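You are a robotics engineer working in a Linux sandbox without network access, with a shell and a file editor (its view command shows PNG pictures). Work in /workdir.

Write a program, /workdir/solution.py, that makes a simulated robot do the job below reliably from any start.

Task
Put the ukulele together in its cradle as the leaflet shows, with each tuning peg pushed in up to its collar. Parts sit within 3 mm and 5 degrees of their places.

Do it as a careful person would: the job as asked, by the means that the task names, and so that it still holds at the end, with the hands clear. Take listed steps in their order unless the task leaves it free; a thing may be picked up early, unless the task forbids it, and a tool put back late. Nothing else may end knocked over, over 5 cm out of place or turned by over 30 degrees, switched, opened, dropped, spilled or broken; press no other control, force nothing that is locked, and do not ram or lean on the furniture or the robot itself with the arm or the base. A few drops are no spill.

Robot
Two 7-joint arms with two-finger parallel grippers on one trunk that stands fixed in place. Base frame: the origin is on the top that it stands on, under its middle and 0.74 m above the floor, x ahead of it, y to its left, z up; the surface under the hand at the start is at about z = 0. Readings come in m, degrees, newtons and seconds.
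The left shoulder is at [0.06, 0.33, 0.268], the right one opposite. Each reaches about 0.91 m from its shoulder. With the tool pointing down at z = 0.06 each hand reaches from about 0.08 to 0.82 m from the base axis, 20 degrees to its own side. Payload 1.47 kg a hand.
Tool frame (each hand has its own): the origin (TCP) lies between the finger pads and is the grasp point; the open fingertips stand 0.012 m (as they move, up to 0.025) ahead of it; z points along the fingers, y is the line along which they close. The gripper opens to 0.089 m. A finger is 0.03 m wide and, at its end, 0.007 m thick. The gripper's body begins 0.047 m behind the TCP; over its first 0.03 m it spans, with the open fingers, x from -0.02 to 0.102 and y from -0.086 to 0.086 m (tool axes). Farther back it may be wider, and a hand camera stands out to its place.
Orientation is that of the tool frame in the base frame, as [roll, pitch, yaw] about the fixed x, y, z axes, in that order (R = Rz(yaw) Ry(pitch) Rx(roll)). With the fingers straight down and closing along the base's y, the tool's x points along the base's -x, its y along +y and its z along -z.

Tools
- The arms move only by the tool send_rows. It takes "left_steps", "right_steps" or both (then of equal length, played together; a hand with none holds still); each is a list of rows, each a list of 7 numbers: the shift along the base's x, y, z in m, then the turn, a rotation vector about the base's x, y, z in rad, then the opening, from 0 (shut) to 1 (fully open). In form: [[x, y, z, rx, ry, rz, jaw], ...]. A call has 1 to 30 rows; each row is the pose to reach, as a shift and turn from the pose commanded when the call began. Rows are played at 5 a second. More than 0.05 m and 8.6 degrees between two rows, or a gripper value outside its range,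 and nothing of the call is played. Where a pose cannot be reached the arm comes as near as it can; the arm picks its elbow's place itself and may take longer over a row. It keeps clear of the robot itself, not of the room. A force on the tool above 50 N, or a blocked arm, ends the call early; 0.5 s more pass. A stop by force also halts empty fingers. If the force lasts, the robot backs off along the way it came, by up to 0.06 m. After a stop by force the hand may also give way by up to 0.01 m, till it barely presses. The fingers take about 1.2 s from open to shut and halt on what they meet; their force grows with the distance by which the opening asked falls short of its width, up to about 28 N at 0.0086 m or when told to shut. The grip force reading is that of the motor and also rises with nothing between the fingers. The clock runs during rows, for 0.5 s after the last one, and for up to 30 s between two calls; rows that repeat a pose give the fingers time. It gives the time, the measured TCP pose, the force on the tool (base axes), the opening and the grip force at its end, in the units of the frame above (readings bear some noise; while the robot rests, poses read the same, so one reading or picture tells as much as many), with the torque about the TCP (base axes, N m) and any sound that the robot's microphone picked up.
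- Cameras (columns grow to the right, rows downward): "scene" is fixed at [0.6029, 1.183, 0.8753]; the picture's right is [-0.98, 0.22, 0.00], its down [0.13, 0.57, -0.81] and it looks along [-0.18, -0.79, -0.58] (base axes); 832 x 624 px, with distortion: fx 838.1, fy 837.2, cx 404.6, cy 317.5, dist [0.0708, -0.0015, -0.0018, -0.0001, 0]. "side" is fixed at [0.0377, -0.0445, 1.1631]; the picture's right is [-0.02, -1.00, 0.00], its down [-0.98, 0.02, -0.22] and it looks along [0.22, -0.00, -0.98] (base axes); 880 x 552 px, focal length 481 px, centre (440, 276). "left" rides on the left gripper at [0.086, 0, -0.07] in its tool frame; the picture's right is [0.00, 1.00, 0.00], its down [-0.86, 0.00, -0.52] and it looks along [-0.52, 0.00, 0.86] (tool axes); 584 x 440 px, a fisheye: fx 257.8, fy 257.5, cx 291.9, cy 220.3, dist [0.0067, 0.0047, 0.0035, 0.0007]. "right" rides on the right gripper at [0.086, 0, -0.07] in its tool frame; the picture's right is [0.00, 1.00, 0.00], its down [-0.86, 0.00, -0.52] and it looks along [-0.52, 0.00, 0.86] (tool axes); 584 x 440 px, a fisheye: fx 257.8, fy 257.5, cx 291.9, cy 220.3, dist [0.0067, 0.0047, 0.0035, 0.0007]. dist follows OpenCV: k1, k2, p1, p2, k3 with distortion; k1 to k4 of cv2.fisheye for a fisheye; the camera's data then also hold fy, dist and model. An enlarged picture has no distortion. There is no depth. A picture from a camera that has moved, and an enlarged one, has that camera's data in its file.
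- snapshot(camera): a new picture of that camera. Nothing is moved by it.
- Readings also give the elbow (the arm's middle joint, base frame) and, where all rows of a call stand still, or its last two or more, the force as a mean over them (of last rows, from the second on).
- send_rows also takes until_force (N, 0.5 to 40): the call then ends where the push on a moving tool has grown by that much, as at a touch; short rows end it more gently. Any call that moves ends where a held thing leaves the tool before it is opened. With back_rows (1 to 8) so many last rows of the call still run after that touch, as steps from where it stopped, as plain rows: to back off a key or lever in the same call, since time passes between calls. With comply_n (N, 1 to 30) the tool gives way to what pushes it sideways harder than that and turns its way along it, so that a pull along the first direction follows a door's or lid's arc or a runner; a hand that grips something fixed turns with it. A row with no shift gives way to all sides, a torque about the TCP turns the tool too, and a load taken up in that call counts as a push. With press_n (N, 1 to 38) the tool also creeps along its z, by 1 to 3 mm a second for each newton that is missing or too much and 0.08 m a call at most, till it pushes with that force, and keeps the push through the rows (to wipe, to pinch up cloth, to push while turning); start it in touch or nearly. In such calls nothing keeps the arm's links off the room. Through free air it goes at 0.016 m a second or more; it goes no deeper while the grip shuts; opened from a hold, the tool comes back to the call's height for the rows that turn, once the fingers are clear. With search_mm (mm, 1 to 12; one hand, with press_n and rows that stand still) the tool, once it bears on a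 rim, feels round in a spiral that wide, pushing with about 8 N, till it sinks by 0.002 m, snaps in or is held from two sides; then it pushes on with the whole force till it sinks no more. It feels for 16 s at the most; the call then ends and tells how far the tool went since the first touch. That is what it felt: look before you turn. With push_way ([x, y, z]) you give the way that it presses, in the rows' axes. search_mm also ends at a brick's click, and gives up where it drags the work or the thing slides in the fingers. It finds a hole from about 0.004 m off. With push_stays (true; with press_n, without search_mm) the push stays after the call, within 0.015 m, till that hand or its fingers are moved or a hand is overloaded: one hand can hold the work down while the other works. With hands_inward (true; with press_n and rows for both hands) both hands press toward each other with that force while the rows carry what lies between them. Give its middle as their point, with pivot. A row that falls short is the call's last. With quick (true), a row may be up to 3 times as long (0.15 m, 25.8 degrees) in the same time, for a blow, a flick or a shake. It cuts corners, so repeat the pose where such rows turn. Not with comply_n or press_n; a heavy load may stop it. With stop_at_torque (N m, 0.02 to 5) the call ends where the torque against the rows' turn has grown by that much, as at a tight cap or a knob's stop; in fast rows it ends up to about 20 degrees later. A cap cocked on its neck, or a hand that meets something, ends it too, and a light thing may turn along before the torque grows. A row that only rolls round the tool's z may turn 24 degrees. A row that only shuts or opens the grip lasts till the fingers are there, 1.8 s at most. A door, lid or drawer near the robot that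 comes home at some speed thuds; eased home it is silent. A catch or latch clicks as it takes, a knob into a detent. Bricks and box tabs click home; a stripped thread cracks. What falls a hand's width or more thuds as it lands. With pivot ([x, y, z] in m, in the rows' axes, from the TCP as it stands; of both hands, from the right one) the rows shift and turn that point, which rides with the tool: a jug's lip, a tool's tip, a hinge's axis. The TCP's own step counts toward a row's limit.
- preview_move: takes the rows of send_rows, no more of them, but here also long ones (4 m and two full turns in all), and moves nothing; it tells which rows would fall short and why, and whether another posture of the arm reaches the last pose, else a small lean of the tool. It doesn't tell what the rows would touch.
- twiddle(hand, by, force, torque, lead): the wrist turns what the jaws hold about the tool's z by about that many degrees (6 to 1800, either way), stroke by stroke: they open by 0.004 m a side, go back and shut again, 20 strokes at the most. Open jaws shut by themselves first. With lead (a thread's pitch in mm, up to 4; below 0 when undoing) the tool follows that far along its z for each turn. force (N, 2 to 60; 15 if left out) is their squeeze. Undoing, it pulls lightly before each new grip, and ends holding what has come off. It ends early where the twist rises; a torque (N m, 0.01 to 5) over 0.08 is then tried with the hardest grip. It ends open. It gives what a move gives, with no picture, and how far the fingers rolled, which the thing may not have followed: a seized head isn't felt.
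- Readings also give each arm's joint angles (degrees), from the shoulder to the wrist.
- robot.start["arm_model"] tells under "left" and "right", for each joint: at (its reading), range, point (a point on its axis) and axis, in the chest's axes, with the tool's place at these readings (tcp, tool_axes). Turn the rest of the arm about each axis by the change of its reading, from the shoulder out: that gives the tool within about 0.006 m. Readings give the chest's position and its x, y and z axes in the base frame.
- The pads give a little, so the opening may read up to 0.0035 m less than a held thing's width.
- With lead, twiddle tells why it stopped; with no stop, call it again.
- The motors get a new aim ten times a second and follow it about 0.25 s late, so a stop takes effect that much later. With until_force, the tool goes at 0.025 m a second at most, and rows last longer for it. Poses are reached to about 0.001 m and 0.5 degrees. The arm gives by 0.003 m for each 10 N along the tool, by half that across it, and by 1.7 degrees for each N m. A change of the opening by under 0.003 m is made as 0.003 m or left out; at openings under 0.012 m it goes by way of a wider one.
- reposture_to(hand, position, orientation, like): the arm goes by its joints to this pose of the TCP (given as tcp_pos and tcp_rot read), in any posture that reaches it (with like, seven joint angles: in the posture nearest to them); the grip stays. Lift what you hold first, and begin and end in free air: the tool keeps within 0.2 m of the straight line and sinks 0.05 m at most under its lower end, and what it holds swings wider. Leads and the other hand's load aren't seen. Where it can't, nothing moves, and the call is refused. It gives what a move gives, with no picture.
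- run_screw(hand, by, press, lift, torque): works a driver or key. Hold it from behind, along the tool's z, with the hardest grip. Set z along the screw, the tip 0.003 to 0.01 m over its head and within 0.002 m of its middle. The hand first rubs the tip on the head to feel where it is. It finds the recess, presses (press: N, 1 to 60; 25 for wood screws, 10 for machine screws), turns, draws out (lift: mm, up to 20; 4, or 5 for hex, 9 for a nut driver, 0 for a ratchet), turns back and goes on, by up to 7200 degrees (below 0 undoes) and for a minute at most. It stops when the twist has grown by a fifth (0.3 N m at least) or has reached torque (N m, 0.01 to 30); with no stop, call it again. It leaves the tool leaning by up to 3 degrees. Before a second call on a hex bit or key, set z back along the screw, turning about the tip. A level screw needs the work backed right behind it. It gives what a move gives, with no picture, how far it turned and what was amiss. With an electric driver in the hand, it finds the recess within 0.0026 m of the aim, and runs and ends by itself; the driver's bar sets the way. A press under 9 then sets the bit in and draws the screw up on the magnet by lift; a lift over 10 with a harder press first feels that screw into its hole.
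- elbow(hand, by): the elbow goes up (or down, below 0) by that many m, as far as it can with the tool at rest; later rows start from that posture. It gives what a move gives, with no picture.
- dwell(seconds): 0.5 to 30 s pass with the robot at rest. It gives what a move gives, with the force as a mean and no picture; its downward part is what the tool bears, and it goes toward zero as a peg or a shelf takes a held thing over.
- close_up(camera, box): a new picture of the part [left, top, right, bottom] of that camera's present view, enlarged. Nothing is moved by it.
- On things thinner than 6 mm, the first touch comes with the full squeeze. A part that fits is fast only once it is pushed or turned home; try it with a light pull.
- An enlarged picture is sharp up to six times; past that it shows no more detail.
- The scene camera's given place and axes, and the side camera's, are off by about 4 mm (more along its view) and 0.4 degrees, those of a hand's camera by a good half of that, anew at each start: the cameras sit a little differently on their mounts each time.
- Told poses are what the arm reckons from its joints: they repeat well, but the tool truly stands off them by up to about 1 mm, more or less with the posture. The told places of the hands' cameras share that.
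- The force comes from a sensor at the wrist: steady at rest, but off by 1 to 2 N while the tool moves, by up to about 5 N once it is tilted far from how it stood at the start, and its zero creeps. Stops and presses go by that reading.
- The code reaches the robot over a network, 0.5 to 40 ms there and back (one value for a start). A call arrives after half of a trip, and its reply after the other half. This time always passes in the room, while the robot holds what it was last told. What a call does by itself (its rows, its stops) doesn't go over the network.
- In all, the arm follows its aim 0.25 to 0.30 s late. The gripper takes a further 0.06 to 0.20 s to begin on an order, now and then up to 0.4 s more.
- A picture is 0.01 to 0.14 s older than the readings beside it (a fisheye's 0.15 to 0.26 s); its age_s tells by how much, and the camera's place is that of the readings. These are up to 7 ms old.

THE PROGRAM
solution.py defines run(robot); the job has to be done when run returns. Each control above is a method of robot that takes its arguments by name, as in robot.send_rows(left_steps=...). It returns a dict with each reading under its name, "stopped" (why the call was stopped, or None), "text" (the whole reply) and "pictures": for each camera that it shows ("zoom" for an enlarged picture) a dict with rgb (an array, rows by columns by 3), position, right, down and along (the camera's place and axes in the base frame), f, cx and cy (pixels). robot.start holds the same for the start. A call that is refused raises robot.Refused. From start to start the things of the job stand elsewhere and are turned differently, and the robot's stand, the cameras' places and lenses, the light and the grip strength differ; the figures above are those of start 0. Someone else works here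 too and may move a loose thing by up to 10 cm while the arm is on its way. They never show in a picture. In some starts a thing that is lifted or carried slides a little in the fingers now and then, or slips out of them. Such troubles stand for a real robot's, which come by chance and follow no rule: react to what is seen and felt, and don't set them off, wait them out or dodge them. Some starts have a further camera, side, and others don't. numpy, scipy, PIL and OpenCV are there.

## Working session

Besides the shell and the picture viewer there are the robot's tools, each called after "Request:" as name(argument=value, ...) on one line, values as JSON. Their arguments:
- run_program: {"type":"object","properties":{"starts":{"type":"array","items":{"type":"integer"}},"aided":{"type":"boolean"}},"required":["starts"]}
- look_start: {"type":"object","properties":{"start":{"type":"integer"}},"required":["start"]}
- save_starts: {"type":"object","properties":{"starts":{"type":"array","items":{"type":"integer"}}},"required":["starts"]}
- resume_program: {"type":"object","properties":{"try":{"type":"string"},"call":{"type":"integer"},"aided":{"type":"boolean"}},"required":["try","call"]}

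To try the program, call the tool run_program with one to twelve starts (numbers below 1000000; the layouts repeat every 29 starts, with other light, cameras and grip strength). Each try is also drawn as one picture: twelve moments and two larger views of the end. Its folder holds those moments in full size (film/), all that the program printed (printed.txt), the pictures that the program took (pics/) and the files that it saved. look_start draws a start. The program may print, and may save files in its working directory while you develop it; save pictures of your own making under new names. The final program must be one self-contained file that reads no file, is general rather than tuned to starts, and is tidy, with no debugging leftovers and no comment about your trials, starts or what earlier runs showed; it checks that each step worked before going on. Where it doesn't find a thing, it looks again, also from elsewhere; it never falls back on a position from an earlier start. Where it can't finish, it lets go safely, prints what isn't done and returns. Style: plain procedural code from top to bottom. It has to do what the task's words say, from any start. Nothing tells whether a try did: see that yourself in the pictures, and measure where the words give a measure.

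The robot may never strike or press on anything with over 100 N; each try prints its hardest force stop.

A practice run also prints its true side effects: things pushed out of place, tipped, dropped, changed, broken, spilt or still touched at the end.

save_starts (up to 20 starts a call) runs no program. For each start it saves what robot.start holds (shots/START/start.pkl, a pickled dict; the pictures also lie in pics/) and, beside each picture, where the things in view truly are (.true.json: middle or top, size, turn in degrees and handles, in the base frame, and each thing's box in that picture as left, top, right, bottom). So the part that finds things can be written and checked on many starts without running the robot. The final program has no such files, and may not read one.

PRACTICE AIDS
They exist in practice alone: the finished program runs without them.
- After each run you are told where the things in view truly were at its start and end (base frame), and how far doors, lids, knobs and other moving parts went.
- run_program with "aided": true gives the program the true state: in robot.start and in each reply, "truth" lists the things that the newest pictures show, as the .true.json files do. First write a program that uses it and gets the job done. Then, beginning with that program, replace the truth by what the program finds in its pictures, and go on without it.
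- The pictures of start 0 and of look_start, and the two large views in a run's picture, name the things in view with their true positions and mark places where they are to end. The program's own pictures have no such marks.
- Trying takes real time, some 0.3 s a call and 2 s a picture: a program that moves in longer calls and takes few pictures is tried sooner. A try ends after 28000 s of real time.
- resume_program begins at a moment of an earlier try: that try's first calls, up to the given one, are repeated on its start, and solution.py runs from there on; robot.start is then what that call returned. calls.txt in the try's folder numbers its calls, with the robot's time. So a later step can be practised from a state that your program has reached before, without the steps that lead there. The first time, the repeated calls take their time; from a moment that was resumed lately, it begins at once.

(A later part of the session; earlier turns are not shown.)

```bash
cd /workdir; cat src/e_arm.py src/f_room.py src/g_move.py
```

```text
# ---------------------------------------------------------------- the arms

UPPER_ARM = np.array([0.0525, 0.0, 0.293])
FOREARM = np.array([-0.0775, 0.0, 0.3425])
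WRIST_TO_TOOL = np.array([-0.076, 0.0, 0.247])
# How far the joints stay from both ends of their ranges; upper arm and hand are kept from leaning far back.
JOINT_MARGINS = np.array([(12, -12), (66, -4), (12, -12), (4, -10), (15, -15), (55, -4), (8, -8)])
FULL_OPENING = 89.0
POINTING_DOWN = np.diag([-1.0, 1.0, -1.0, 1.0])


def spins(axis, angles):
    """Rotation matrices about one axis, for many angles in rad."""
    matrices, (i, j) = np.tile(np.eye(3), (len(angles), 1, 1)), PLANES[axis]
    matrices[:, i, i] = matrices[:, j, j] = np.cos(angles)
    matrices[:, j, i] = np.sin(angles)
    matrices[:, i, j] = -matrices[:, j, i]
    return matrices


def wrapped(angles):
    return (angles + np.pi) % (2 * np.pi) - np.pi


def link_frames(arm, joints):
    """The axes and the origins of shoulder, forearm, wrist, hand and tool."""
    q = (np.atleast_2d(joints) * arm.signs * DEG).T
    shoulder = spins("z", q[0]) @ spins("y", q[1])
    upper = shoulder @ spins("z", q[2])
    fore = upper @ spins("y", q[3])
    rolled = fore @ spins("z", q[4])
    hand = rolled @ spins("y", q[5])
    elbow = arm.shoulder + upper @ UPPER_ARM
    wrist = elbow + fore @ FOREARM
    return ((shoulder, fore, rolled, hand, hand @ spins("z", q[6] + np.pi)),
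            (arm.shoulder[None], elbow, wrist, wrist, wrist + hand @ WRIST_TO_TOOL))


def tool_for(arm, joints):
    axes, places = link_frames(arm, joints)
    return np.r_[np.c_[axes[-1][0], places[-1][0]], [[0, 0, 0, 1]]]


def postures(arm, pose, spacing):
    """Sets of joint angles, in degrees, that put the tool at the pose."""
    q7 = np.arange(-172, 173, spacing) * DEG
    hand = pose[:3, :3] @ spins("z", -q7 - np.pi)
    reach = (pose[:3, 3] - arm.shoulder) @ hand - WRIST_TO_TOOL
    cosine = (norm(reach) ** 2 - UPPER_ARM @ UPPER_ARM - FOREARM @ FOREARM) / (2 * norm(UPPER_ARM) * norm(FOREARM))
    q4 = np.arccos(np.clip(cosine, -1, 1)) + np.arccos(unit(UPPER_ARM) @ unit(FOREARM))
    span = spins("y", -q4) @ UPPER_ARM + FOREARM
    sine = -reach[:, 1] / span[:, 0]
    keep = np.flatnonzero((np.abs(cosine) < 0.96) & (np.abs(sine) < 1))
    if not len(keep):
        return np.zeros((0, 7))
    q5 = np.concatenate([np.arcsin(sine[keep]), np.pi - np.arcsin(sine[keep])])
    q4, q7, hand, reach, span = (value[np.tile(keep, 2)] for value in (q4, q7, hand, reach, span))
    q6 = np.arctan2(span[:, 0] * np.cos(q5), span[:, 2]) - np.arctan2(reach[:, 0], reach[:, 2])
    upper = hand @ spins("y", -q6) @ spins("z", -q5) @ spins("y", -q4)
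    q1 = np.arctan2(upper[:, 1, 2], upper[:, 0, 2])
    q2 = np.arccos(np.clip(upper[:, 2, 2], -1, 1))
    q3 = np.arctan2(upper[:, 2, 1], -upper[:, 2, 0])
    joints = np.vstack([np.c_[q1, q2, q3, q4, q5, q6, q7], np.c_[q1 + np.pi, -q2, q3 + np.pi, q4, q5, q6, q7]])
    joints = wrapped(joints * arm.signs) / DEG
    return joints[np.all((joints > arm.limits[:, 0]) & (joints < arm.limits[:, 1]), axis=1)]


# ---------------------------------------------------------------- keeping clear

SAFE_HEIGHT = 0.105
# Balls (x, y, z, radius) that cover shoulder, forearm, wrist and hand of the right arm; the left is its mirror image.
LINK_BALLS = [np.array(balls) * MM for balls in (
    [(0, 0, 0, 60), (0, 80, 0, 62), (0, 65, 90, 58), (0, 0, 130, 55), (0, 0, 210, 60)],
    [(0, 0, 0, 58), (0, -80, 0, 55), (-78, -70, 70, 55), (-78, 0, 80, 52), (-78, 0, 140, 50), (-78, 0, 200, 48)],
    [(0, -50, -85, 42), (0, -60, 0, 48), (0, 0, 0, 50)],
    [(-76, 0, -23, 50), (-76, 0, 37, 48), (-76, 0, 87, 48), (-76, 0, 127, 50)])]


def fingertip(opening):
    """How far the fingertips stand ahead of the TCP, in mm; the fingers swing on links."""
    return np.sqrt(55 ** 2 - (opening / 2 - 9.035) ** 2) - 30.04


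@functools.lru_cache(maxsize=None)
def gripper_model(width, spare=0.0, margin=0.0):
    """The gripper in its tool frame, with the room its fingers sweep as they open from width by spare mm a side."""
    tip = max(fingertip(width), fingertip(width + 2 * spare)) + margin
    root, inner, outer = fingertip(width + 2 * spare) - 38, width / 2 - margin, width / 2 + spare + margin
    pieces = [solid(corners(both(15 + margin), (side * inner, side * (outer + 7)), (root, tip))
                    + corners(both(9 + margin), [side * (outer + 13)], (root, tip - 19)), False) for side in both(1)]
    pieces += [solid(corners(both(19), (side * inner, side * (outer + 17)), [root])
                     + corners(both(19), [side * (outer + 42)], (root - 23, -77))
                     + corners(both(19), [0], (-62, -77)), False) for side in both(1)]
    pieces += [solid(corners(both(20), both(47), [-47]) + corners(both(38), both(50), (-110, -150)), False),
               block((0, 104), both(16), (-125, -53), False), block((-55, 0), both(16), (-110, -72), False)]
    return model_of(pieces)


def stand_model(arms):
    """What is fixed of the robot: the camera pole with its foot and clamp, and the pedestals of the arms."""
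    pieces = [turned([(53, 0), (53, 45), (40, 85)], drawn=False), block((-80, 72), both(28), (85, 122), False),
              solid(circle(18, (0, 0, 120)) + circle(18, (-180, 0, 760)), False)]
    return model_of(pieces + [turned([(74, -5), (74, 270)], arm.shoulder * [1, 1, 0] / MM, drawn=False) for arm in arms])


def distance_to(model, points):
    """How far points in a model's frame lie outside its solids (a little less than the true distance)."""
    listed = points.reshape(-1, 3).T
    distances = [(planes[:, :3] @ listed + planes[:, 3:]).max(axis=0) for planes in model.solids]
    return np.min(distances, axis=0).reshape(points.shape[:-1])


def outside_box(kind, pose, points):
    planes = kind.model.box @ inv(pose)
    return (planes[:, :3] @ points.reshape(-1, 3).T + planes[:, 3:]).max(axis=0).reshape(points.shape[:-1])


def hand_balls(arm, opened=False):
    """Balls (centre and radius, in the tool frame) that cover the gripper and its load."""
    half = (FULL_OPENING if opened else arm.opening) / 2
    balls = [(85, 0, -75, 25), (50, 0, -100, 25), (-35, 0, -90, 25), (0, 0, -75, 45)]
    balls += [ball for side in both(1) for ball in ((0, side * (half + 16), -52, 30), (0, side * (half + 4), 0, 22))]
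    balls = np.array(balls) * MM
    if arm.load:
        points = apply(arm.hold, thinned(arm.load.kind.model.skin, 20 * MM))
        balls = np.vstack([balls, np.c_[points, np.full(len(points), 12 * MM)]])
    return balls


def all_balls(arm, joints, hand):
    """Centres, for each set of joints, and radii of the balls that cover the arm's links, then of the hand's."""
    groups = zip([*LINK_BALLS, hand], *link_frames(arm, joints))
    centres = [balls[:, :3] * [1, arm.signs[0], 1] @ turning.transpose(0, 2, 1) + place[:, None] for balls, turning, place in groups]
    return np.concatenate(centres, axis=1), np.vstack([*LINK_BALLS, hand])[:, 3]


def other_arm(cell, arm):
    return cell.arms[arm is cell.arms[0]]


def room_in_walls(cell, centres, radii, aloft):
    """How far balls are from the walls, the leaflet and the things on the table."""
    gaps = [centres[..., 2] - (0.065 if aloft else 0.025), cell.far[0] - centres[..., 0], centres[..., 1] - cell.near[1]]
    gaps += [distance_to(thing.kind.model, apply(inv(thing.pose), centres)) for thing in named(cell, "leaflet")]
    gaps += [outside_box(thing.kind, thing.pose, centres) - 0.01 for thing in named(cell, "body") + named(cell, "neck")]
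    return (np.min(gaps, axis=0) - radii).min(axis=1)


def room(cell, arm, joints, beside, aloft=False):
    """The clearance of the arm for each set of joints: from the robot itself, and from the room.

    beside lists postures of the other arm. Fingers and load count only where they have to stay aloft.
    """
    other, links = other_arm(cell, arm), slice(None if aloft else sum(map(len, LINK_BALLS)))
    centres, radii = all_balls(arm, joints, hand_balls(arm)[:None if aloft else 4])
    theirs, their_radii = all_balls(other, beside, hand_balls(other, opened=beside is other.parked))
    apart = cdist(theirs.reshape(-1, 3), centres.reshape(-1, 3)) - np.tile(their_radii, len(theirs))[:, None]
    robot = np.minimum(apart.min(axis=0).reshape(len(centres), -1) - 0.02, distance_to(cell.stand, centres))
    robot[:, :5] = 1
    robot[:, 11:] = np.minimum(robot[:, 11:], (norm(centres[:, 11:, None] - centres[:, None, :5]) - radii[:5]).min(axis=2))
    return np.array([(robot - radii).min(axis=1), room_in_walls(cell, centres[:, links], radii[links], aloft)])


def room_aloft(cell, arm, joints):
    return room(cell, arm, joints, other_arm(cell, arm).joints, True).min(axis=0)


def bend_between(first, second):
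    """How different two postures are, in degrees; near the upright, only the sum of joints 1 and 3 counts."""
    change = np.asarray(second) - first
    return norm(np.stack([change[..., 0] + change[..., 2], norm(change * [0.3, 1, 0.3, 1, 1, 1, 1])], axis=-1))


def best_posture(cell, arm, pose, like=None, beside=None, spacing=4):
    """The joint angles that reach the pose most comfortably, as (cost, joints); the cost is infinite if none do."""
    joints = postures(arm, pose, spacing)
    if not len(joints):
        return np.inf, None
    other = other_arm(cell, arm)
    robot, walls = room(cell, arm, joints, beside if beside is not None else other.joints if other.load else other.parked)
    # With its forearm rolled over, the arm swings its elbow out by itself, so it needs room for that.
    for rolled in joints[:, 4] > 125, joints[:, 4] < -125:
        walls[rolled] = walls[rolled].min(initial=1)
    clear = np.minimum(robot, walls)
    cost = np.abs(joints[:, [2, 4]]).sum(axis=1) / 120 + np.maximum(0, joints[:, 3] - 125) / 25
    cost += 3 * (np.abs(joints[:, 4]) > 100) + np.maximum(0, np.abs(joints[:, [2, 6]]) - [50, 145]).sum(axis=1) / 30
    cost += np.where(clear < 0.002, np.inf, np.maximum(0, 1.7 - clear / 0.025) ** 2)
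    best = np.argmin(cost if like is None else cost + bend_between(like, joints) / 20)
    return cost[best], joints[best]


def way_cost(cell, arm, start, end):
    """What it costs to go straight from one set of joint angles to another; infinite if the way is not clear."""
    clear = room_aloft(cell, arm, np.linspace(start, end, 4 + int(np.abs(end - start).max() / 5)))
    if clear.min() < min(0.015, clear[0] - 0.003, clear[-1] - 0.003):
        return np.inf
    return 1 + np.abs(end - start).max() / 180 + 60 * max(0, min(0.04, clear[0], clear[-1]) - clear.min())


# ---------------------------------------------------------------- moving and looking

CAMERA_AXES = np.array([[0, 1, 0], [-0.856, 0, -0.517], [-0.517, 0, 0.856]])
CAMERA_PLACE = np.array([0.086, 0.0, -0.07])
WIDE_BOX = [157, 0, 427, 270]
TUCKED = np.array([110, -9, -90, 55, 0, 90, 0.0])
# How far off and how high above the work a watching hand may stand, and how far it then leans.
WATCH_POSTS = [(0.1, 0.08, 25), (0.14, 0.08, 35), (0.12, 0.13, 20), (0.18, 0.12, 35), (0.12, 0.22, 5), (0.2, 0.22, 20)]


def take_readings(cell, reply):
    for arm in cell.arms:
        arm.tool = shift(*reply[arm.name + "_tcp_pos"])
        arm.tool[:3, :3] = Rotation.from_euler("xyz", reply[arm.name + "_tcp_rot"], degrees=True).as_matrix()
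        arm.joints = np.array(reply[arm.name + "_joint angles"], float)
        arm.force = np.array(reply[arm.name + "_wrist_force"], float)
        arm.opening = reply[arm.name + "_opening"] / MM
        # The joints move in small steps, so the readings scatter about the pose that was commanded.
        scatter = np.clip(0.75 * step_between(arm.tool, arm.aim), *both(spread(0.5, 0.15)))
        arm.aim = nudged(arm.tool, scatter)
    for arm in cell.arms:
        if arm.load:
            arm.load.pose = arm.tool @ arm.hold
            if arm.opening < arm.least_opening:
                lost, arm.load = arm.load, None
                lost.strayed = True
                raise RuntimeError(f"the {lost.name} slipped out of the fingers")
    return reply.get("stopped")


def send(cell, arm, steps, other_steps=None, **options):
    """Play steps, each a shift and turn from the commanded pose; tells why they were stopped, if they were."""
    for each, its_steps in (arm, steps), (other_arm(cell, arm), other_steps):
        if its_steps is not None:
            options[each.name + "_steps"] = [[*map(float, step), float(each.jaw / FULL_OPENING)] for step in its_steps]
            each.aim = nudged(each.aim, its_steps[-1])
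    return take_readings(cell, cell.robot.send_rows(**options))


def glide(cell, arm, pose, pace=25.0, **options):
    """Move straight to a pose, by pace mm a row."""
    distance, angle = gap(arm.aim, pose)
    count = int(np.clip(np.ceil(max(distance / pace, angle / 6)), 1, 28))
    shares = np.minimum(np.arange(1, count + 3) / count, 1)
    return send(cell, arm, np.outer(shares, step_between(arm.aim, pose)), **options)


def balk(cell, arm, pose, message):
    """Give up the present attempt, and keep later plans away from this pose of the tool."""
    cell.balked.append((arm, shift(z=-0.04) @ pose, (100, 35)))
    raise RuntimeError(f"the {arm.name} arm {message}")


def balks_at(cell, arm, tool):
    return sum(hand is arm and np.all(np.less(gap(tool, pose), extent)) for hand, pose, extent in cell.balked)


def move(cell, arm, pose, pace=25.0):
    stopped = glide(cell, arm, pose, pace)
    if stopped or max(gap(arm.tool, pose)) > 4:
        balk(cell, arm, pose, f"did not arrive: {stopped}")


def set_jaw(cell, arm, opening):
    arm.jaw = min(opening, FULL_OPENING)
    send(cell, arm, np.zeros((3, 6)))


def raised(arm, pose):
    """The pose lifted until hand and load pass over all that lies on the table."""
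    balls = hand_balls(arm)
    return shift(z=max(0, SAFE_HEIGHT - np.min(apply(pose, balls[:, :3])[:, 2] - balls[:, 3]))) @ pose


def looking(x, y, z, heading, lean=0):
    """The tool pointing down at a place, with its camera looking toward the heading."""
    return shift(x, y, z) @ turn("z", heading) @ turn("y", -lean) @ POINTING_DOWN


def route(cell, arm, goal):
    """The sets of joint angles by way of which the arm reaches the goal in the clear."""
    if way_cost(cell, arm, arm.joints, goal) < 3:
        return [goal]
    for count in 2, 6, 12:
        stops, size = [arm.joints, goal, arm.resting], (30 * count, 7)
        for end in arm.joints, goal:
            around = np.clip(cell.chance.normal(end, 8 + count, size), *arm.limits.T)
            stops += list(around[np.argsort(-room_aloft(cell, arm, around))[:count]])
        ends = np.where(cell.chance.random(size) < cell.chance.random((size[0], 1)), arm.joints, goal)
        between = ends + (arm.resting - ends) * np.clip(cell.chance.uniform(-0.5, 1.3, size), 0, 1)
        stops += list(between[room_aloft(cell, arm, between) > 0.03][:5 * count])
        costs = np.zeros((len(stops), len(stops)))
        for i, j in itertools.combinations(range(len(stops)), 2):
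            costs[i, j] = way_cost(cell, arm, stops[i], stops[j])
        following = shortest_path(costs, directed=False, indices=1, return_predecessors=True)[1]
        way = [following[0]]
        while way[-1] > 1:
            way.append(following[way[-1]])
        if way[-1] == 1:
            return [stops[i] for i in way]
    balk(cell, arm, tool_for(arm, goal), "has no clear way")


def swing(cell, arm, goal, halvings=3):
    """Go straight to a set of joint angles, in legs that are short enough for reposture_to."""
    pose, places = tool_for(arm, goal), link_frames(arm, np.linspace(arm.joints, goal, 20))[1][-1]
    strays = norm(places - np.linspace(places[0], places[-1], 20)).max()
    if strays < 0.15 and places[[0, -1], 2].min() - places[:, 2].min() < 0.035:
        angles = Rotation.from_matrix(pose[:3, :3]).as_euler("xyz", degrees=True)
        with contextlib.suppress(cell.robot.Refused):
            reply = cell.robot.reposture_to(hand=arm.name, position=places[-1].tolist(),
                                            orientation=angles.tolist(), like=goal.tolist())
            arm.aim = pose
            if take_readings(cell, reply) or bend_between(arm.joints, goal) > 40:
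                raise RuntimeError(f"the {arm.name} arm did not keep to its way")
            return
    if not halvings:
        return move(cell, arm, pose)
    swing(cell, arm, (arm.joints + goal) / 2, halvings - 1)
    swing(cell, arm, goal, halvings - 1)


def fly(cell, arm, goal):
    """Go to a set of joint angles, over the top of everything on the table."""
    if gap(arm.tool, raised(arm, arm.tool))[0] > 3:
        glide(cell, arm, raised(arm, arm.tool))
    if gap(arm.tool, raised(arm, arm.tool))[0] > 50:
        balk(cell, arm, arm.tool, "cannot rise")
    for stop in route(cell, arm, goal):
        cell.last_flown = arm
        swing(cell, arm, stop)
    take_readings(cell, cell.robot.dwell(seconds=0.5))


def travel(cell, arm, pose, like=None):
    """Take the tool to a pose, coming from above."""
    comfort, joints = best_posture(cell, arm, raised(arm, pose), like, other_arm(cell, arm).joints, 0.5)
    if comfort == np.inf:
        balk(cell, arm, pose, "cannot reach")
    if np.abs(joints - arm.joints).max() > 35 or norm((pose - arm.tool)[:2, 3]) > 0.04:
        fly(cell, arm, joints)
    move(cell, arm, pose)


def make_way_for(cell, thing):
    """Choose how the arms are parked: an arm turns its shoulder away from a thing that is close to its pedestal."""
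    for arm in cell.arms:
        arm.parked = TUCKED if norm((centre_of(thing) - arm.shoulder)[:2]) < 0.19 else arm.resting


def park(cell, arm):
    """Raise an arm out of the other's way."""
    if np.abs(arm.joints - arm.parked).max() > 5:
        fly(cell, arm, arm.parked)
    if arm.jaw < FULL_OPENING and not arm.load:
        set_jaw(cell, arm, FULL_OPENING)


def watch(cell, arm, points, working):
    """Put a free hand where its camera sees the points across the other hand's line of sight; tells if it could.

    working is the posture toward which the other arm is going to move meanwhile.
    """
    worker, middle, options = other_arm(cell, arm), points.mean(axis=0), []
    screens = [(gripper_model(round(worker.opening), 0, 2), worker.tool), *screens_for(cell, worker.load)]
    for heading, (distance, height, lean) in itertools.product(range(0, 360, 20), WATCH_POSTS):
        pose = shift(*middle) @ turn("z", heading) @ looking(-distance, 0, height, 0, lean)
        cost, joints = best_posture(cell, arm, pose, beside=[worker.joints, working])
        if cost < 4 and room(cell, arm, joints, [worker.joints, working], True).min() > 0.02:
            hidden = hidden_by(screens, apply(pose, CAMERA_PLACE), points).mean()
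            aslant = abs(unit(pose[:2, 0]) @ worker.tool[:2, 0] + 0.3)
            options.append((cost / 3 + 5 * (hidden + distance + height) + aslant, joints))
    for _, joints in by_cost(options):
        if way_cost(cell, arm, arm.joints, joints) < 3:
            fly(cell, arm, joints)
            return True
    return False


def picture(cell, arm, points=None):
    """An undistorted view from a hand's camera: a wide one, or one enlarged to hold the points."""
    box = WIDE_BOX
    if points is not None:
        rays = unit((apply(inv(arm.tool), points) - CAMERA_PLACE) @ CAMERA_AXES.T)
        spots = [292, 220] + 258 * np.arccos(rays[:, 2:]) * unit(rays[:, :2])
        low, high = np.clip([spots.min(axis=0), spots.max(axis=0)], [110, 0], [474, 370])
        half = np.clip(np.max(high - low) / 2 + 14, 45, 165)
        middle = np.clip((low + high) / 2, half, np.subtract([584, 440], half + 0.01))
        box = [*map(float, middle - half), *map(float, middle + half)]
    shot = cell.robot.close_up(camera=arm.name, box=box)["pictures"]["zoom"]
    told = shift(*shot["position"])
    told[:3, :3] = Rotation.from_matrix(np.c_[shot["right"], shot["down"], shot["along"]]).as_matrix()
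    image = cv2.GaussianBlur(np.asarray(shot["rgb"], np.float32), (0, 0), 0.7)
    if points is None:
        arm.table = table_tint(image)
    return Record(arm=arm, told=told, pose=told @ arm.mount, f=shot["f"], centre=np.array([shot["cx"], shot["cy"]]) - 0.5,
                  image=image, table=arm.table, grain=4.0, open=np.ones(image.shape[:2], np.float32), fields={},
                  screens=[(gripper_model(round(each.opening), 0, 2), each.tool) for each in cell.arms])
```

```bash
cd /workdir; cat src/h_survey.py src/i_plan.py
```

```text
# ---------------------------------------------------------------- the survey

LOOKOUTS = {"left": [(0.42, 0.1, 180), (0.24, 0.08, 150), (0.3, 0.14, 60), (0.42, 0.42, 180)],
            "right": [(0.45, -0.12, 180), (0.24, -0.1, 210), (0.17, -0.06, 100), (0.52, -0.34, 180), (0.3, -0.42, 160)]}
FLOORS = (0, 9, 63)


def named(cell, name):
    return [thing for thing in cell.things if thing.name == name and not thing.strayed]


def screens_for(cell, *subjects):
    """The models and poses of all known things but the subjects."""
    screens = [(thing.kind.model, thing.pose) for thing in cell.things
               if not thing.strayed and all(thing is not each for each in subjects)]
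    return screens + [(CRADLE, body.home @ shift_mm(z=-1.5)) for body in named(cell, "body") if body.home is not None]


def centre_of(thing):
    return apply(thing.pose, thing.kind.middle)


def levelled(pose, height):
    return shift(*pose[:2, 3], height) @ turn("z", np.arctan2(pose[1, 0], pose[0, 0]) / DEG)


def table_shows(views, points):
    """For each view and point, how much the picture looks like bare table there; not a number if it is out of view."""
    shares = []
    for view in views:
        spots = pixels(view, points)
        alike = likeness(view, colours_at(view.image, spots[None])[0], TABLE)
        shares.append(np.where(in_picture(view, spots) & (spots[:, 1] < 0.93 * len(view.image)), alike, np.nan))
    return np.array(shares)


def measure_table(cell):
    """Note the bare parts of the table and its extent; walls stand along its far and right edges."""
    grid = np.array(corners(np.arange(-0.2, 1.0, 0.01), np.arange(-0.9, 0.9, 0.01), [0]))
    shares = table_shows(cell.views, grid)
    bare = np.nansum(shares, axis=0) > 0.3 * np.isfinite(shares).sum(axis=0)
    bare = cv2.morphologyEx(bare.reshape(120, 180).astype(np.uint8), cv2.MORPH_OPEN, np.ones((5, 5))).ravel() > 0
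    cell.near, cell.far = np.percentile(grid[bare, :2], [0.3, 99.7], axis=0)
    cell.bare = grid[np.all(np.isnan(shares), axis=0) < (np.nan_to_num(shares).max(axis=0) > 0.5) & bare]


def sweep(cell):
    """Take fresh views of the whole table."""
    cell.views = []
    for arm in cell.arms:
        park(cell, other_arm(cell, arm))
        for x, y, heading in LOOKOUTS[arm.name]:
            travel(cell, arm, looking(x, y, 0.42, heading))
            cell.views.append(picture(cell, arm))


def circle_over(cell, arms, points):
    """Views of the points from three sides, taken by whichever of the arms gets there best."""
    tours = []
    for arm in arms:
        stops = []
        for side in (60, 180, 300):
            options = []
            for veer, x, y in itertools.product((0, -25, 25), *[(0, -0.05, 0.05, -0.14, 0.14)] * 2):
                pose = looking(*points.mean(axis=0)[:2] + (x, y), 0.26, side + veer)
                options.append((best_posture(cell, arm, pose)[0] + abs(veer) / 50 + 20 * np.hypot(x, y), pose))
            stops.append(cheapest(options))
        tours.append((sum(cost for cost, _ in stops), arm, stops))
    _, arm, stops = cheapest(tours)
    park(cell, other_arm(cell, arm))
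    del cell.views[sum(map(len, LOOKOUTS.values())):-9]
    for _, pose in stops:
        travel(cell, arm, pose)
        cell.views.append(picture(cell, arm, points))
    return cell.views[-len(stops):]


def calibrate_cameras(cell, body):
    for arm in cell.arms[::-1]:
        views = circle_over(cell, [arm], apply(body.pose, body.kind.hull))
        arm.mount, seen = calibrate(BODY_ON_PLATE, body.pose, views)
        body.pose = body.home = levelled(seen, body.pose[2, 3])
        for view in cell.views:
            view.pose = view.told @ view.arm.mount
        score = edge_score(BODY_ON_PLATE, seen, views)
        dbg("calibrated", arm.name, score, pstr(arm.mount), pstr(seen))
        if score < 0.6:
            raise RuntimeError("the body is not where it seemed to be")


def could_rest(cell, kind, pose, screens):
    """Whether a thing could lie so: on the table or on something known, and not in the robot's stand or the leaflet."""
    middle, aloft = apply(pose, kind.middle), lowest(kind, pose) > 0.03
    barred = [(cell.stand, np.eye(4))] + [(each.kind.model, each.pose) for each in named(cell, "leaflet")]
    nearest, nearest_barred = (min((distance_to(model, apply(inv(place), middle)) for model, place in group), default=1)
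                               for group in (screens, barred))
    on_table = np.all((cell.near < middle[:2]) & (middle[:2] < cell.far))
    return on_table and -0.01 < nearest < (0.03 if aloft else np.inf) and nearest_barred > (0.03 if aloft else 0.008)


def find(cell, things, views, floors=(0,), least=0.35):
    """Give each of some like things a place where the views show such a thing; doubtful places get a closer look."""
    first, kind, screens = things[0], things[0].kind, screens_for(cell, *things)

    def rated(score, pose):
        return 0.1 * min(misses_at(cell, first.name, apply(pose, kind.middle)), 2.5) - score, pose

    found = search(kind, views, screens, floors, tries=12 if kind.size > 0.13 else 60)
    found, checked = by_cost(rated(score, pose) for score, pose in found if could_rest(cell, kind, pose, screens)), []
    dbg("found", first.name, [(round(float(-cost), 2), (apply(pose, kind.middle) / MM).round().tolist()) for cost, pose in found[:len(things) + 2]])
    for cost, pose in found[:len(things) + 3]:
        if first.host and -0.6 < cost < -0.15 and sum(other < -0.6 for other, _ in checked) < len(things):
            with contextlib.suppress(RuntimeError):
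                close = circle_over(cell, cell.arms, apply(pose, kind.hull))
                seen = resting_pose(kind, pose, close, screens)
                cost, pose = rated(seen.score * colour_score(kind, seen.pose, close) ** 0.2, seen.pose)
                dbg("closer", seen.score, -cost, pstr(pose))
                dbg_show("closer", close, kind.model, pose, screens)
        if all(norm(apply(pose - other, kind.middle)) > 0.01 for _, other in checked):
            checked.append((cost, pose))
    for thing, (cost, pose) in zip(things, by_cost(checked)):
        if -cost > least:
            thing.pose, thing.strayed = pose if thing.host else levelled(pose, kind.lies[0][2, 3]), False
            guess = guess_of(kind.model, thing.pose, spread(2, 3) if thing.host else spread((3, 3, 0.2), (0.1, 0.1, 2)))
            thing.pose = fit([guess], views_of(centre_of(thing), views, ())[:5] or views, screens, 3)[0].pose


def survey(cell):
    """Look over the whole table, calibrate the hand cameras on the body, and note where everything lies."""
    sweep(cell)
    measure_table(cell)
    dbg("table", cell.near, cell.far)
    for name in KINDS:
        things, views = [thing for thing in cell.things if thing.name == name], cell.views
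        for rack in named(cell, "rack") if name == "peg" else ():
            views = circle_over(cell, cell.arms, apply(rack.pose, rack.kind.hull * 1.3))
        find(cell, things, views)
        if name == "body":
            calibrate_cameras(cell, *things)


def find_again(cell, thing):
    """Look for a thing where it was last, then round about, then all over the table; it may lie on the ukulele."""
    if thing.pose is not None:
        around = centre_of(thing) * [1, 1, 0] + corners(both(0.12), both(0.12), [0])
        views = circle_over(cell, cell.arms, around)
        seen, = refit([guess_of(thing.kind.model, thing.pose, spread(3, 4))], views, screens_for(cell, thing))
        dbg("still there?", seen.score, gap(seen.pose, thing.pose))
        if seen.score > SURE + 0.1 * misses_at(cell, thing.name, centre_of(thing)):
            thing.pose, thing.strayed = seen.pose, False
        else:
            find(cell, [thing], views, FLOORS, SURE)
    if thing.strayed:
        sweep(cell)
        find(cell, [thing], list(cell.views), FLOORS)
    if thing.strayed:
        raise RuntimeError(f"the {thing.name} is nowhere to be seen")


def miss(cell, thing, message):
    """Note that a thing is not where it was thought to be, and give up the present attempt."""
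    thing.strayed = True
    cell.misses.append((thing.name, centre_of(thing)))
    raise RuntimeError(message)


def misses_at(cell, name, point):
    return sum(other == name and norm(place - point) < 0.015 for other, place in cell.misses)


# ---------------------------------------------------------------- choosing a grip

# How the fingers stand to pinch a part across its sides or its ends, and, once it has toppled, its edges or its foot.
CLOSINGS = {"sides": np.eye(4), "ends": turn("z", 90), "edges": turn("x", 90), "foot": turn("x", 180)}
TOPPLED = "edges", "foot"
MEETING_PLACE = 0.38, 0.0, 0.2


def pinch(x, z, width, face, cover, handicap=0.0, across="sides", lean=45, aside=15):
    """A place to pinch a part (mm, degrees): the half length and half height of the faces there, the least
    share of them that the fingers must cover, and how far the fingers may lean and stand aside."""
    return Record(pose=shift_mm(x, 0, z) @ CLOSINGS[across], width=width, face=face, cover=cover,
                  handicap=handicap, across=across, lean=lean, aside=aside)


def bar_pinches(length, width):
    """A bar is best held by its sides; a pinch at one end leaves room for the other hand."""
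    ends = both(19 if length < 60 else 30)
    pinches = [pinch(0, -8, width, (18, 8), 0.2)] + [pinch(x, -8, width, (9, 8), 0.3, 1.2, aside=5) for x in ends]
    pinches += [pinch(x, -8, 16, (9, width / 2), 0.7, 0, "edges", lean=15, aside=0) for x in ends]
    return pinches + [pinch(0, -8, length, (width / 2, 8), 0.25, 1.5, "ends", lean=90)] * (length < 60)


PINCHES = {
    "brace": bar_pinches(128, 10),
    "neck": [pinch(x, -5, 44.3 - 0.046 * x, (16, 5), 0.4, abs(x - 130) / 8) for x in (130, 105, 155)],
    "soundboard": [pinch(-51.65, 3.2, 62.2, (2, 3.2), 0.8, lean=0, aside=5)],
    "rosette": [pinch(0, -3, 57.8, (3, 3), 0.8, aside=5), pinch(0, -1.5, 57.8, (3, 1.5), 0.7, 3, lean=0, aside=0),
                pinch(0, -7.5, 45, (3, 2.5), 0.6, 0, "foot", lean=15, aside=0)],
    "bridge": [pinch(x, -4.5, 24, (16, 4.5), 0.3, abs(x) / 14) for x in (0, 20, -20)]
              + [pinch(0, -4.5, 72, (12, 4.5), 0.4, 1.5, "ends")],
    "saddle": bar_pinches(39, 4),
    "string guide": bar_pinches(36, 6),
    "fretboard": [pinch(x, -2.7, 40.7 - 0.048 * x, (16, 2.7), 0.5, abs(x) / 25) for x in (0, 30, -30, 60, -60)],
    "peg": [pinch(-19.5, 0, 21, (6, 4), 0.6, aside=10), pinch(-0.8, 0, 54.5, (3, 3), 0.6, 2, "ends", lean=90, aside=12)],
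}


@functools.lru_cache(maxsize=None)
def grips_for(name):
    """All ways to hold a part: the pose of the tool in the part's frame, the width, and how poor the hold is."""
    grips = []
    for each in PINCHES[name]:
        face = np.array(corners(np.linspace(*both(each.face[0]), 13), [0], np.linspace(*both(each.face[1]), 17)))
        leans, asides = range(-each.lean, each.lean + 1, 15), range(-each.aside, each.aside + 1, 5)
        for side, lean, aside in itertools.product((0, 180), leans, asides):
            axes = turn("z", side) @ turn("y", lean) @ POINTING_DOWN
            across, _, along = apply(inv(axes), face).T
            there = distance_to(KINDS[name].model, apply(each.pose, face * MM)) < each.width / 2 * MM
            for depth in np.linspace(along.min(), along.max(), 9)[2:] + 0.01:
                cover = np.mean(there & (np.abs(across - aside) < 15) & (along < depth))
                if cover > each.cover * there.mean():
                    tool = each.pose @ axes @ shift_mm(aside, 0, depth - fingertip(each.width))
                    cost = each.handicap + 3 * (1 - cover) + 0.006 * aside ** 2 + 0.02 * abs(aside)
                    grips.append(Record(tool=tool, width=each.width, across=each.across, cost=cost))
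    return sorted(grips, key=lambda grip: grip.cost)


def obstacles_near(cell, thing, pose):
    """Points on everything that the gripper could meet as it comes down to the thing at the pose."""
    points = [apply(place, model.skin) for model, place in screens_for(cell, thing)]
    points += [apply(arm.tool, gripper_model(round(arm.opening)).skin) for arm in cell.arms if arm.load]
    points, top = np.vstack([cell.stand.skin, *points]), apply(pose, thing.kind.hull)[:, 2].max()
    away = outside_box(thing.kind, pose, points)
    roof = points[(away < 0.05) & (points[:, 2] > top + 0.01) & (points[:, 2] < SAFE_HEIGHT)]
    under = [roof - np.outer(share * (roof[:, 2] - top), UP) for share in (0.5, 1)]
    return np.vstack([points[away < 0.03], thinned(np.vstack([points[away < 0.2], *under]), 9 * MM)])


def crowding(cell, obstacles, tool, width, spare):
    """What it costs that things are near the gripper at this pose; infinite if it would touch one."""
    gripper = gripper_model(width, spare)
    hull = apply(tool, gripper.hull)
    floor = hull[:, 2].min() / MM
    if floor < 0.3 or hull[:, 0].max() > cell.far[0] - 0.01 or hull[:, 1].min() < cell.near[1] + 0.01:
        return np.inf
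    near = obstacles[np.all((obstacles > hull.min(axis=0) - 0.01) & (obstacles < hull.max(axis=0) + 0.01), axis=1)]
    clear = distance_to(gripper, apply(inv(tool), near)).min(initial=1) / MM
    return np.inf if clear < 0.6 else 0.25 * max(0, 3 - clear) ** 2 + 0.03 * max(0, 10 - clear) + 0.15 * max(0, 3 - floor)


def clutter(cell, tool, width, spare):
    """The share of the fingers' room that no picture shows to be empty."""
    spots = corners(np.linspace(-16, 16, 7), [side * (width / 2 + spare + out) for side in both(1) for out in (2, 8)],
                    [fingertip(width) - 2])
    return np.mean(np.nan_to_num(table_shows(cell.views, apply(tool, np.array(spots) * MM))).max(axis=0) < 0.4)


def tilt_of(tool):
    """How far the tool leans from pointing down; high above the table, it may lie level at no cost."""
    return max(0, np.arccos(np.clip(-tool[2, 2], -1, 1)) / DEG - 90 * (tool[2, 3] > 0.15))


def comfort(cell, arm, tool, lead_in=np.zeros(3)):
    """The best posture, as (cost, joints), for a tool pose that is reached from above and then along the lead-in."""
    cost, joints = best_posture(cell, arm, tool)
    before = joints
    for height in np.linspace(0, max(0.08, 0.145 - tool[2, 3]), 3)[0 if lead_in.any() else 1:]:
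        if cost < np.inf:
            after, (strain, before) = before, best_posture(cell, arm, shift(*height * UP - lead_in) @ tool, before)
            cost = max(cost, strain) if strain < np.inf and bend_between(before, after) < 45 else np.inf
    return cost + 4 * balks_at(cell, arm, tool) + 0.4 * np.any(np.greater(gap(arm.tool, tool), (120, 20))), joints


def rough_comfort(cell, arm, tool, known):
    """The cost of a tool pose's best posture, remembered in known for all poses that are much the same."""
    key = arm.name, *np.round(tool[:3] * [8, 8, 8, 60]).ravel()
    if key not in known:
        known[key] = best_posture(cell, arm, tool)[0]
    return known[key]


def plan_grip(cell, thing, onward=lambda arm, grip, limit: (0, True), rocks=(0,)):
    """The cheapest way to pick the thing up, or None; the shutting fingers may rock it by one of some angles.

    onward(arm, grip, limit) gives the cost and the particulars of what follows, if that costs less than limit.
    """
    obstacles, known, options = obstacles_near(cell, thing, thing.pose), {}, []
    twins = [shift(*thing.kind.middle) @ turn("x", rock) @ shift(*-thing.kind.middle) @ twin
             for rock in rocks for twin in thing.kind.twins]
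    for twin, grip in itertools.product(twins, grips_for(thing.name)):
        tool = thing.pose @ twin @ grip.tool
        for arm in [arm for arm in cell.arms if not arm.load and tilt_of(tool) < 50]:
            cost = grip.cost + (tilt_of(tool) / 25) ** 2
            options.append((cost + rough_comfort(cell, arm, tool, known), cost, arm, grip, twin, tool))
    best = Record(cost=18, arm=None)
    for rough, cost, arm, grip, twin, tool in by_cost(options):
        if rough >= best.cost:
            break
        near, spare = min((crowding(cell, obstacles, tool, grip.width + 4, spare - 2) + handicap, spare)
                          for spare, handicap in ((4.5, 0), (2, 1)))
        rest, goal = onward(arm, grip, best.cost - rough - near) if rough + near < best.cost else (0, None)
        if goal:
            strain, joints = comfort(cell, arm, tool)
            cost += strain + near + rest + 2 * clutter(cell, tool, grip.width, spare) ** 0.5 * (tool[2, 3] < SAFE_HEIGHT)
            if cost < best.cost:
                best = Record(cost=cost, arm=arm, grip=grip, twin=twin, tool=tool, joints=joints,
                              jaw=grip.width + 2 * spare, goal=goal)
    return best if best.arm else None


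def to_places(cell, thing, places, seated=False):
    """An onward step for plan_grip: to bring the thing to one of the places, each (handicap, pose).

    To be seated it should not be hidden by the fingers, and a peg needs room for the other hand to back it.
    """
    known, goals, nearby, backings, backed = {}, {}, {}, {}, seated and thing.name == "peg"

    def goal_at(arm, grip, pose):
        spot, tool = tuple(np.round(apply(pose, thing.kind.middle), 2)), pose @ grip.tool
        if spot not in nearby:
            nearby[spot] = obstacles_near(cell, thing, pose)
        goal = Record(cost=crowding(cell, nearby[spot], tool, grip.width, 3), pose=pose, tool=tool, seated=seated)
        if goal.cost < np.inf:
            strain, goal.joints = comfort(cell, arm, tool, backed * 0.04 * way_in(thing))
            goal.cost += strain
        if goal.cost < np.inf and backed:
            key = arm.name, *np.round(goal.joints / 5)
            if key not in backings:
                backings[key] = stance(cell, other_arm(cell, arm), far_faces(cell, thing), goal.joints, nearby[spot])[0]
            goal.cost += 0.4 * backings[key]
        return goal

    def onward(arm, grip, limit):
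        best = None
        for number, (handicap, pose) in enumerate(places):
            tilt, key = tilt_of(pose @ grip.tool), (arm.name, id(grip), number)
            cost = handicap + min((tilt / 15) ** 2, 3 + tilt / 45) + 5 * (seated and grip.across != "sides")
            if tilt < 50 and cost < limit and cost + rough_comfort(cell, arm, pose @ grip.tool, known) < limit:
                if key not in goals:
                    goals[key] = goal_at(arm, grip, pose)
                if cost + goals[key].cost < limit:
                    limit, best = cost + goals[key].cost, goals[key]
        return limit, best

    return onward


def to_other_hand(cell, thing):
    """An onward step for plan_grip: to hold out a toppled thing, so that the other hand can take it from its top."""
    offers = {}
    for arm in cell.arms:
        roll = thing.kind.topple / 2 * np.sign(arm.shoulder[1])
        pose = shift(*MEETING_PLACE) @ turn("x", roll) @ shift(*-thing.kind.middle)
        offers[arm.name] = to_places(cell, thing, [(0, pose @ twin) for twin in thing.kind.twins])
    return lambda arm, grip, limit: offers[arm.name](arm, grip, limit) if grip.across in TOPPLED else (limit, None)


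def seats_of(thing, above=0):
    return [(0, shift_mm(z=above) @ thing.host.pose @ thing.seat @ twin) for twin in thing.kind.twins]


def way_in(thing):
    return (thing.host.pose @ thing.seat)[:3, 0] if thing.name == "peg" else -UP


def seating_of(cell, thing):
    """The onward step that seats a thing, and for each arm the grip that does it best, as (cost, arm, grip)."""
    seating = Record(onward=to_places(cell, thing, seats_of(thing, thing.drop), seated=True), best=[])
    for arm in cell.arms:
        best = 14, arm, None
        for grip in grips_for(thing.name):
            rest, goal = seating.onward(arm, grip, best[0] - grip.cost - 0.3)
            best = (grip.cost + rest, arm, grip) if goal else best
        seating.best += [best] if best[2] else []
    if not seating.best:
        raise RuntimeError(f"no arm can get at the seat of the {thing.name}")
    return seating


def free_places(cell, thing, grips):
    """Poses in which the thing would stand upright on bare table, away from all else, ready for one of the grips."""
    taken = [apply(pose, thinned(model.skin, 0.01)) for model, pose in screens_for(cell, thing)]
    taken += [apply(final_pose(part), thinned(part.kind.model.skin, 0.01)) for part in cell.parts]
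    spots = cell.bare[np.all(np.round(cell.bare[:, :2] * 100) % 2 == 0, axis=1)]
    radius = thing.kind.size / 2 + 0.02
    bareness = KDTree(cell.bare).query_ball_point(spots, radius, return_length=True) / (np.pi * (radius * 100) ** 2)
    clear = KDTree(np.vstack(taken)[:, :2]).query(spots[:, :2])[0] - thing.kind.size / 2
    cost = 30 * np.maximum(0, 0.95 - bareness) + 100 * np.maximum(0, 0.04 - clear) + 30 * np.maximum(0, 0.16 - spots[:, 0])
    places = []
    for _, arm, _ in 2 * grips:
        best = np.argmin(cost + ((norm(spots - arm.shoulder * [1, 1, 0]) - 0.38) / 0.2) ** 2 + norm(spots - centre_of(thing)))
        for heading in range(0, 360, 30):
            pose = lying_flat(thing.kind, shift(*spots[best]) @ turn("z", heading) @ shift(*-thing.kind.middle))
            poses = [pose @ twin for twin in thing.kind.twins[:4]]
            onward = min(rest + comfort(cell, each, pose @ grip.tool)[0] if tilt_of(pose @ grip.tool) < 50 else np.inf
                         for pose in poses for rest, each, grip in grips)
            places += [(cost[best] + onward - cheapest(grips)[0], pose) for pose in poses]
        cost[norm(spots - spots[best]) < 0.08] = np.inf
    return places


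def final_pose(thing):
    return final_pose(thing.host) @ thing.seat if thing.host else thing.home
```

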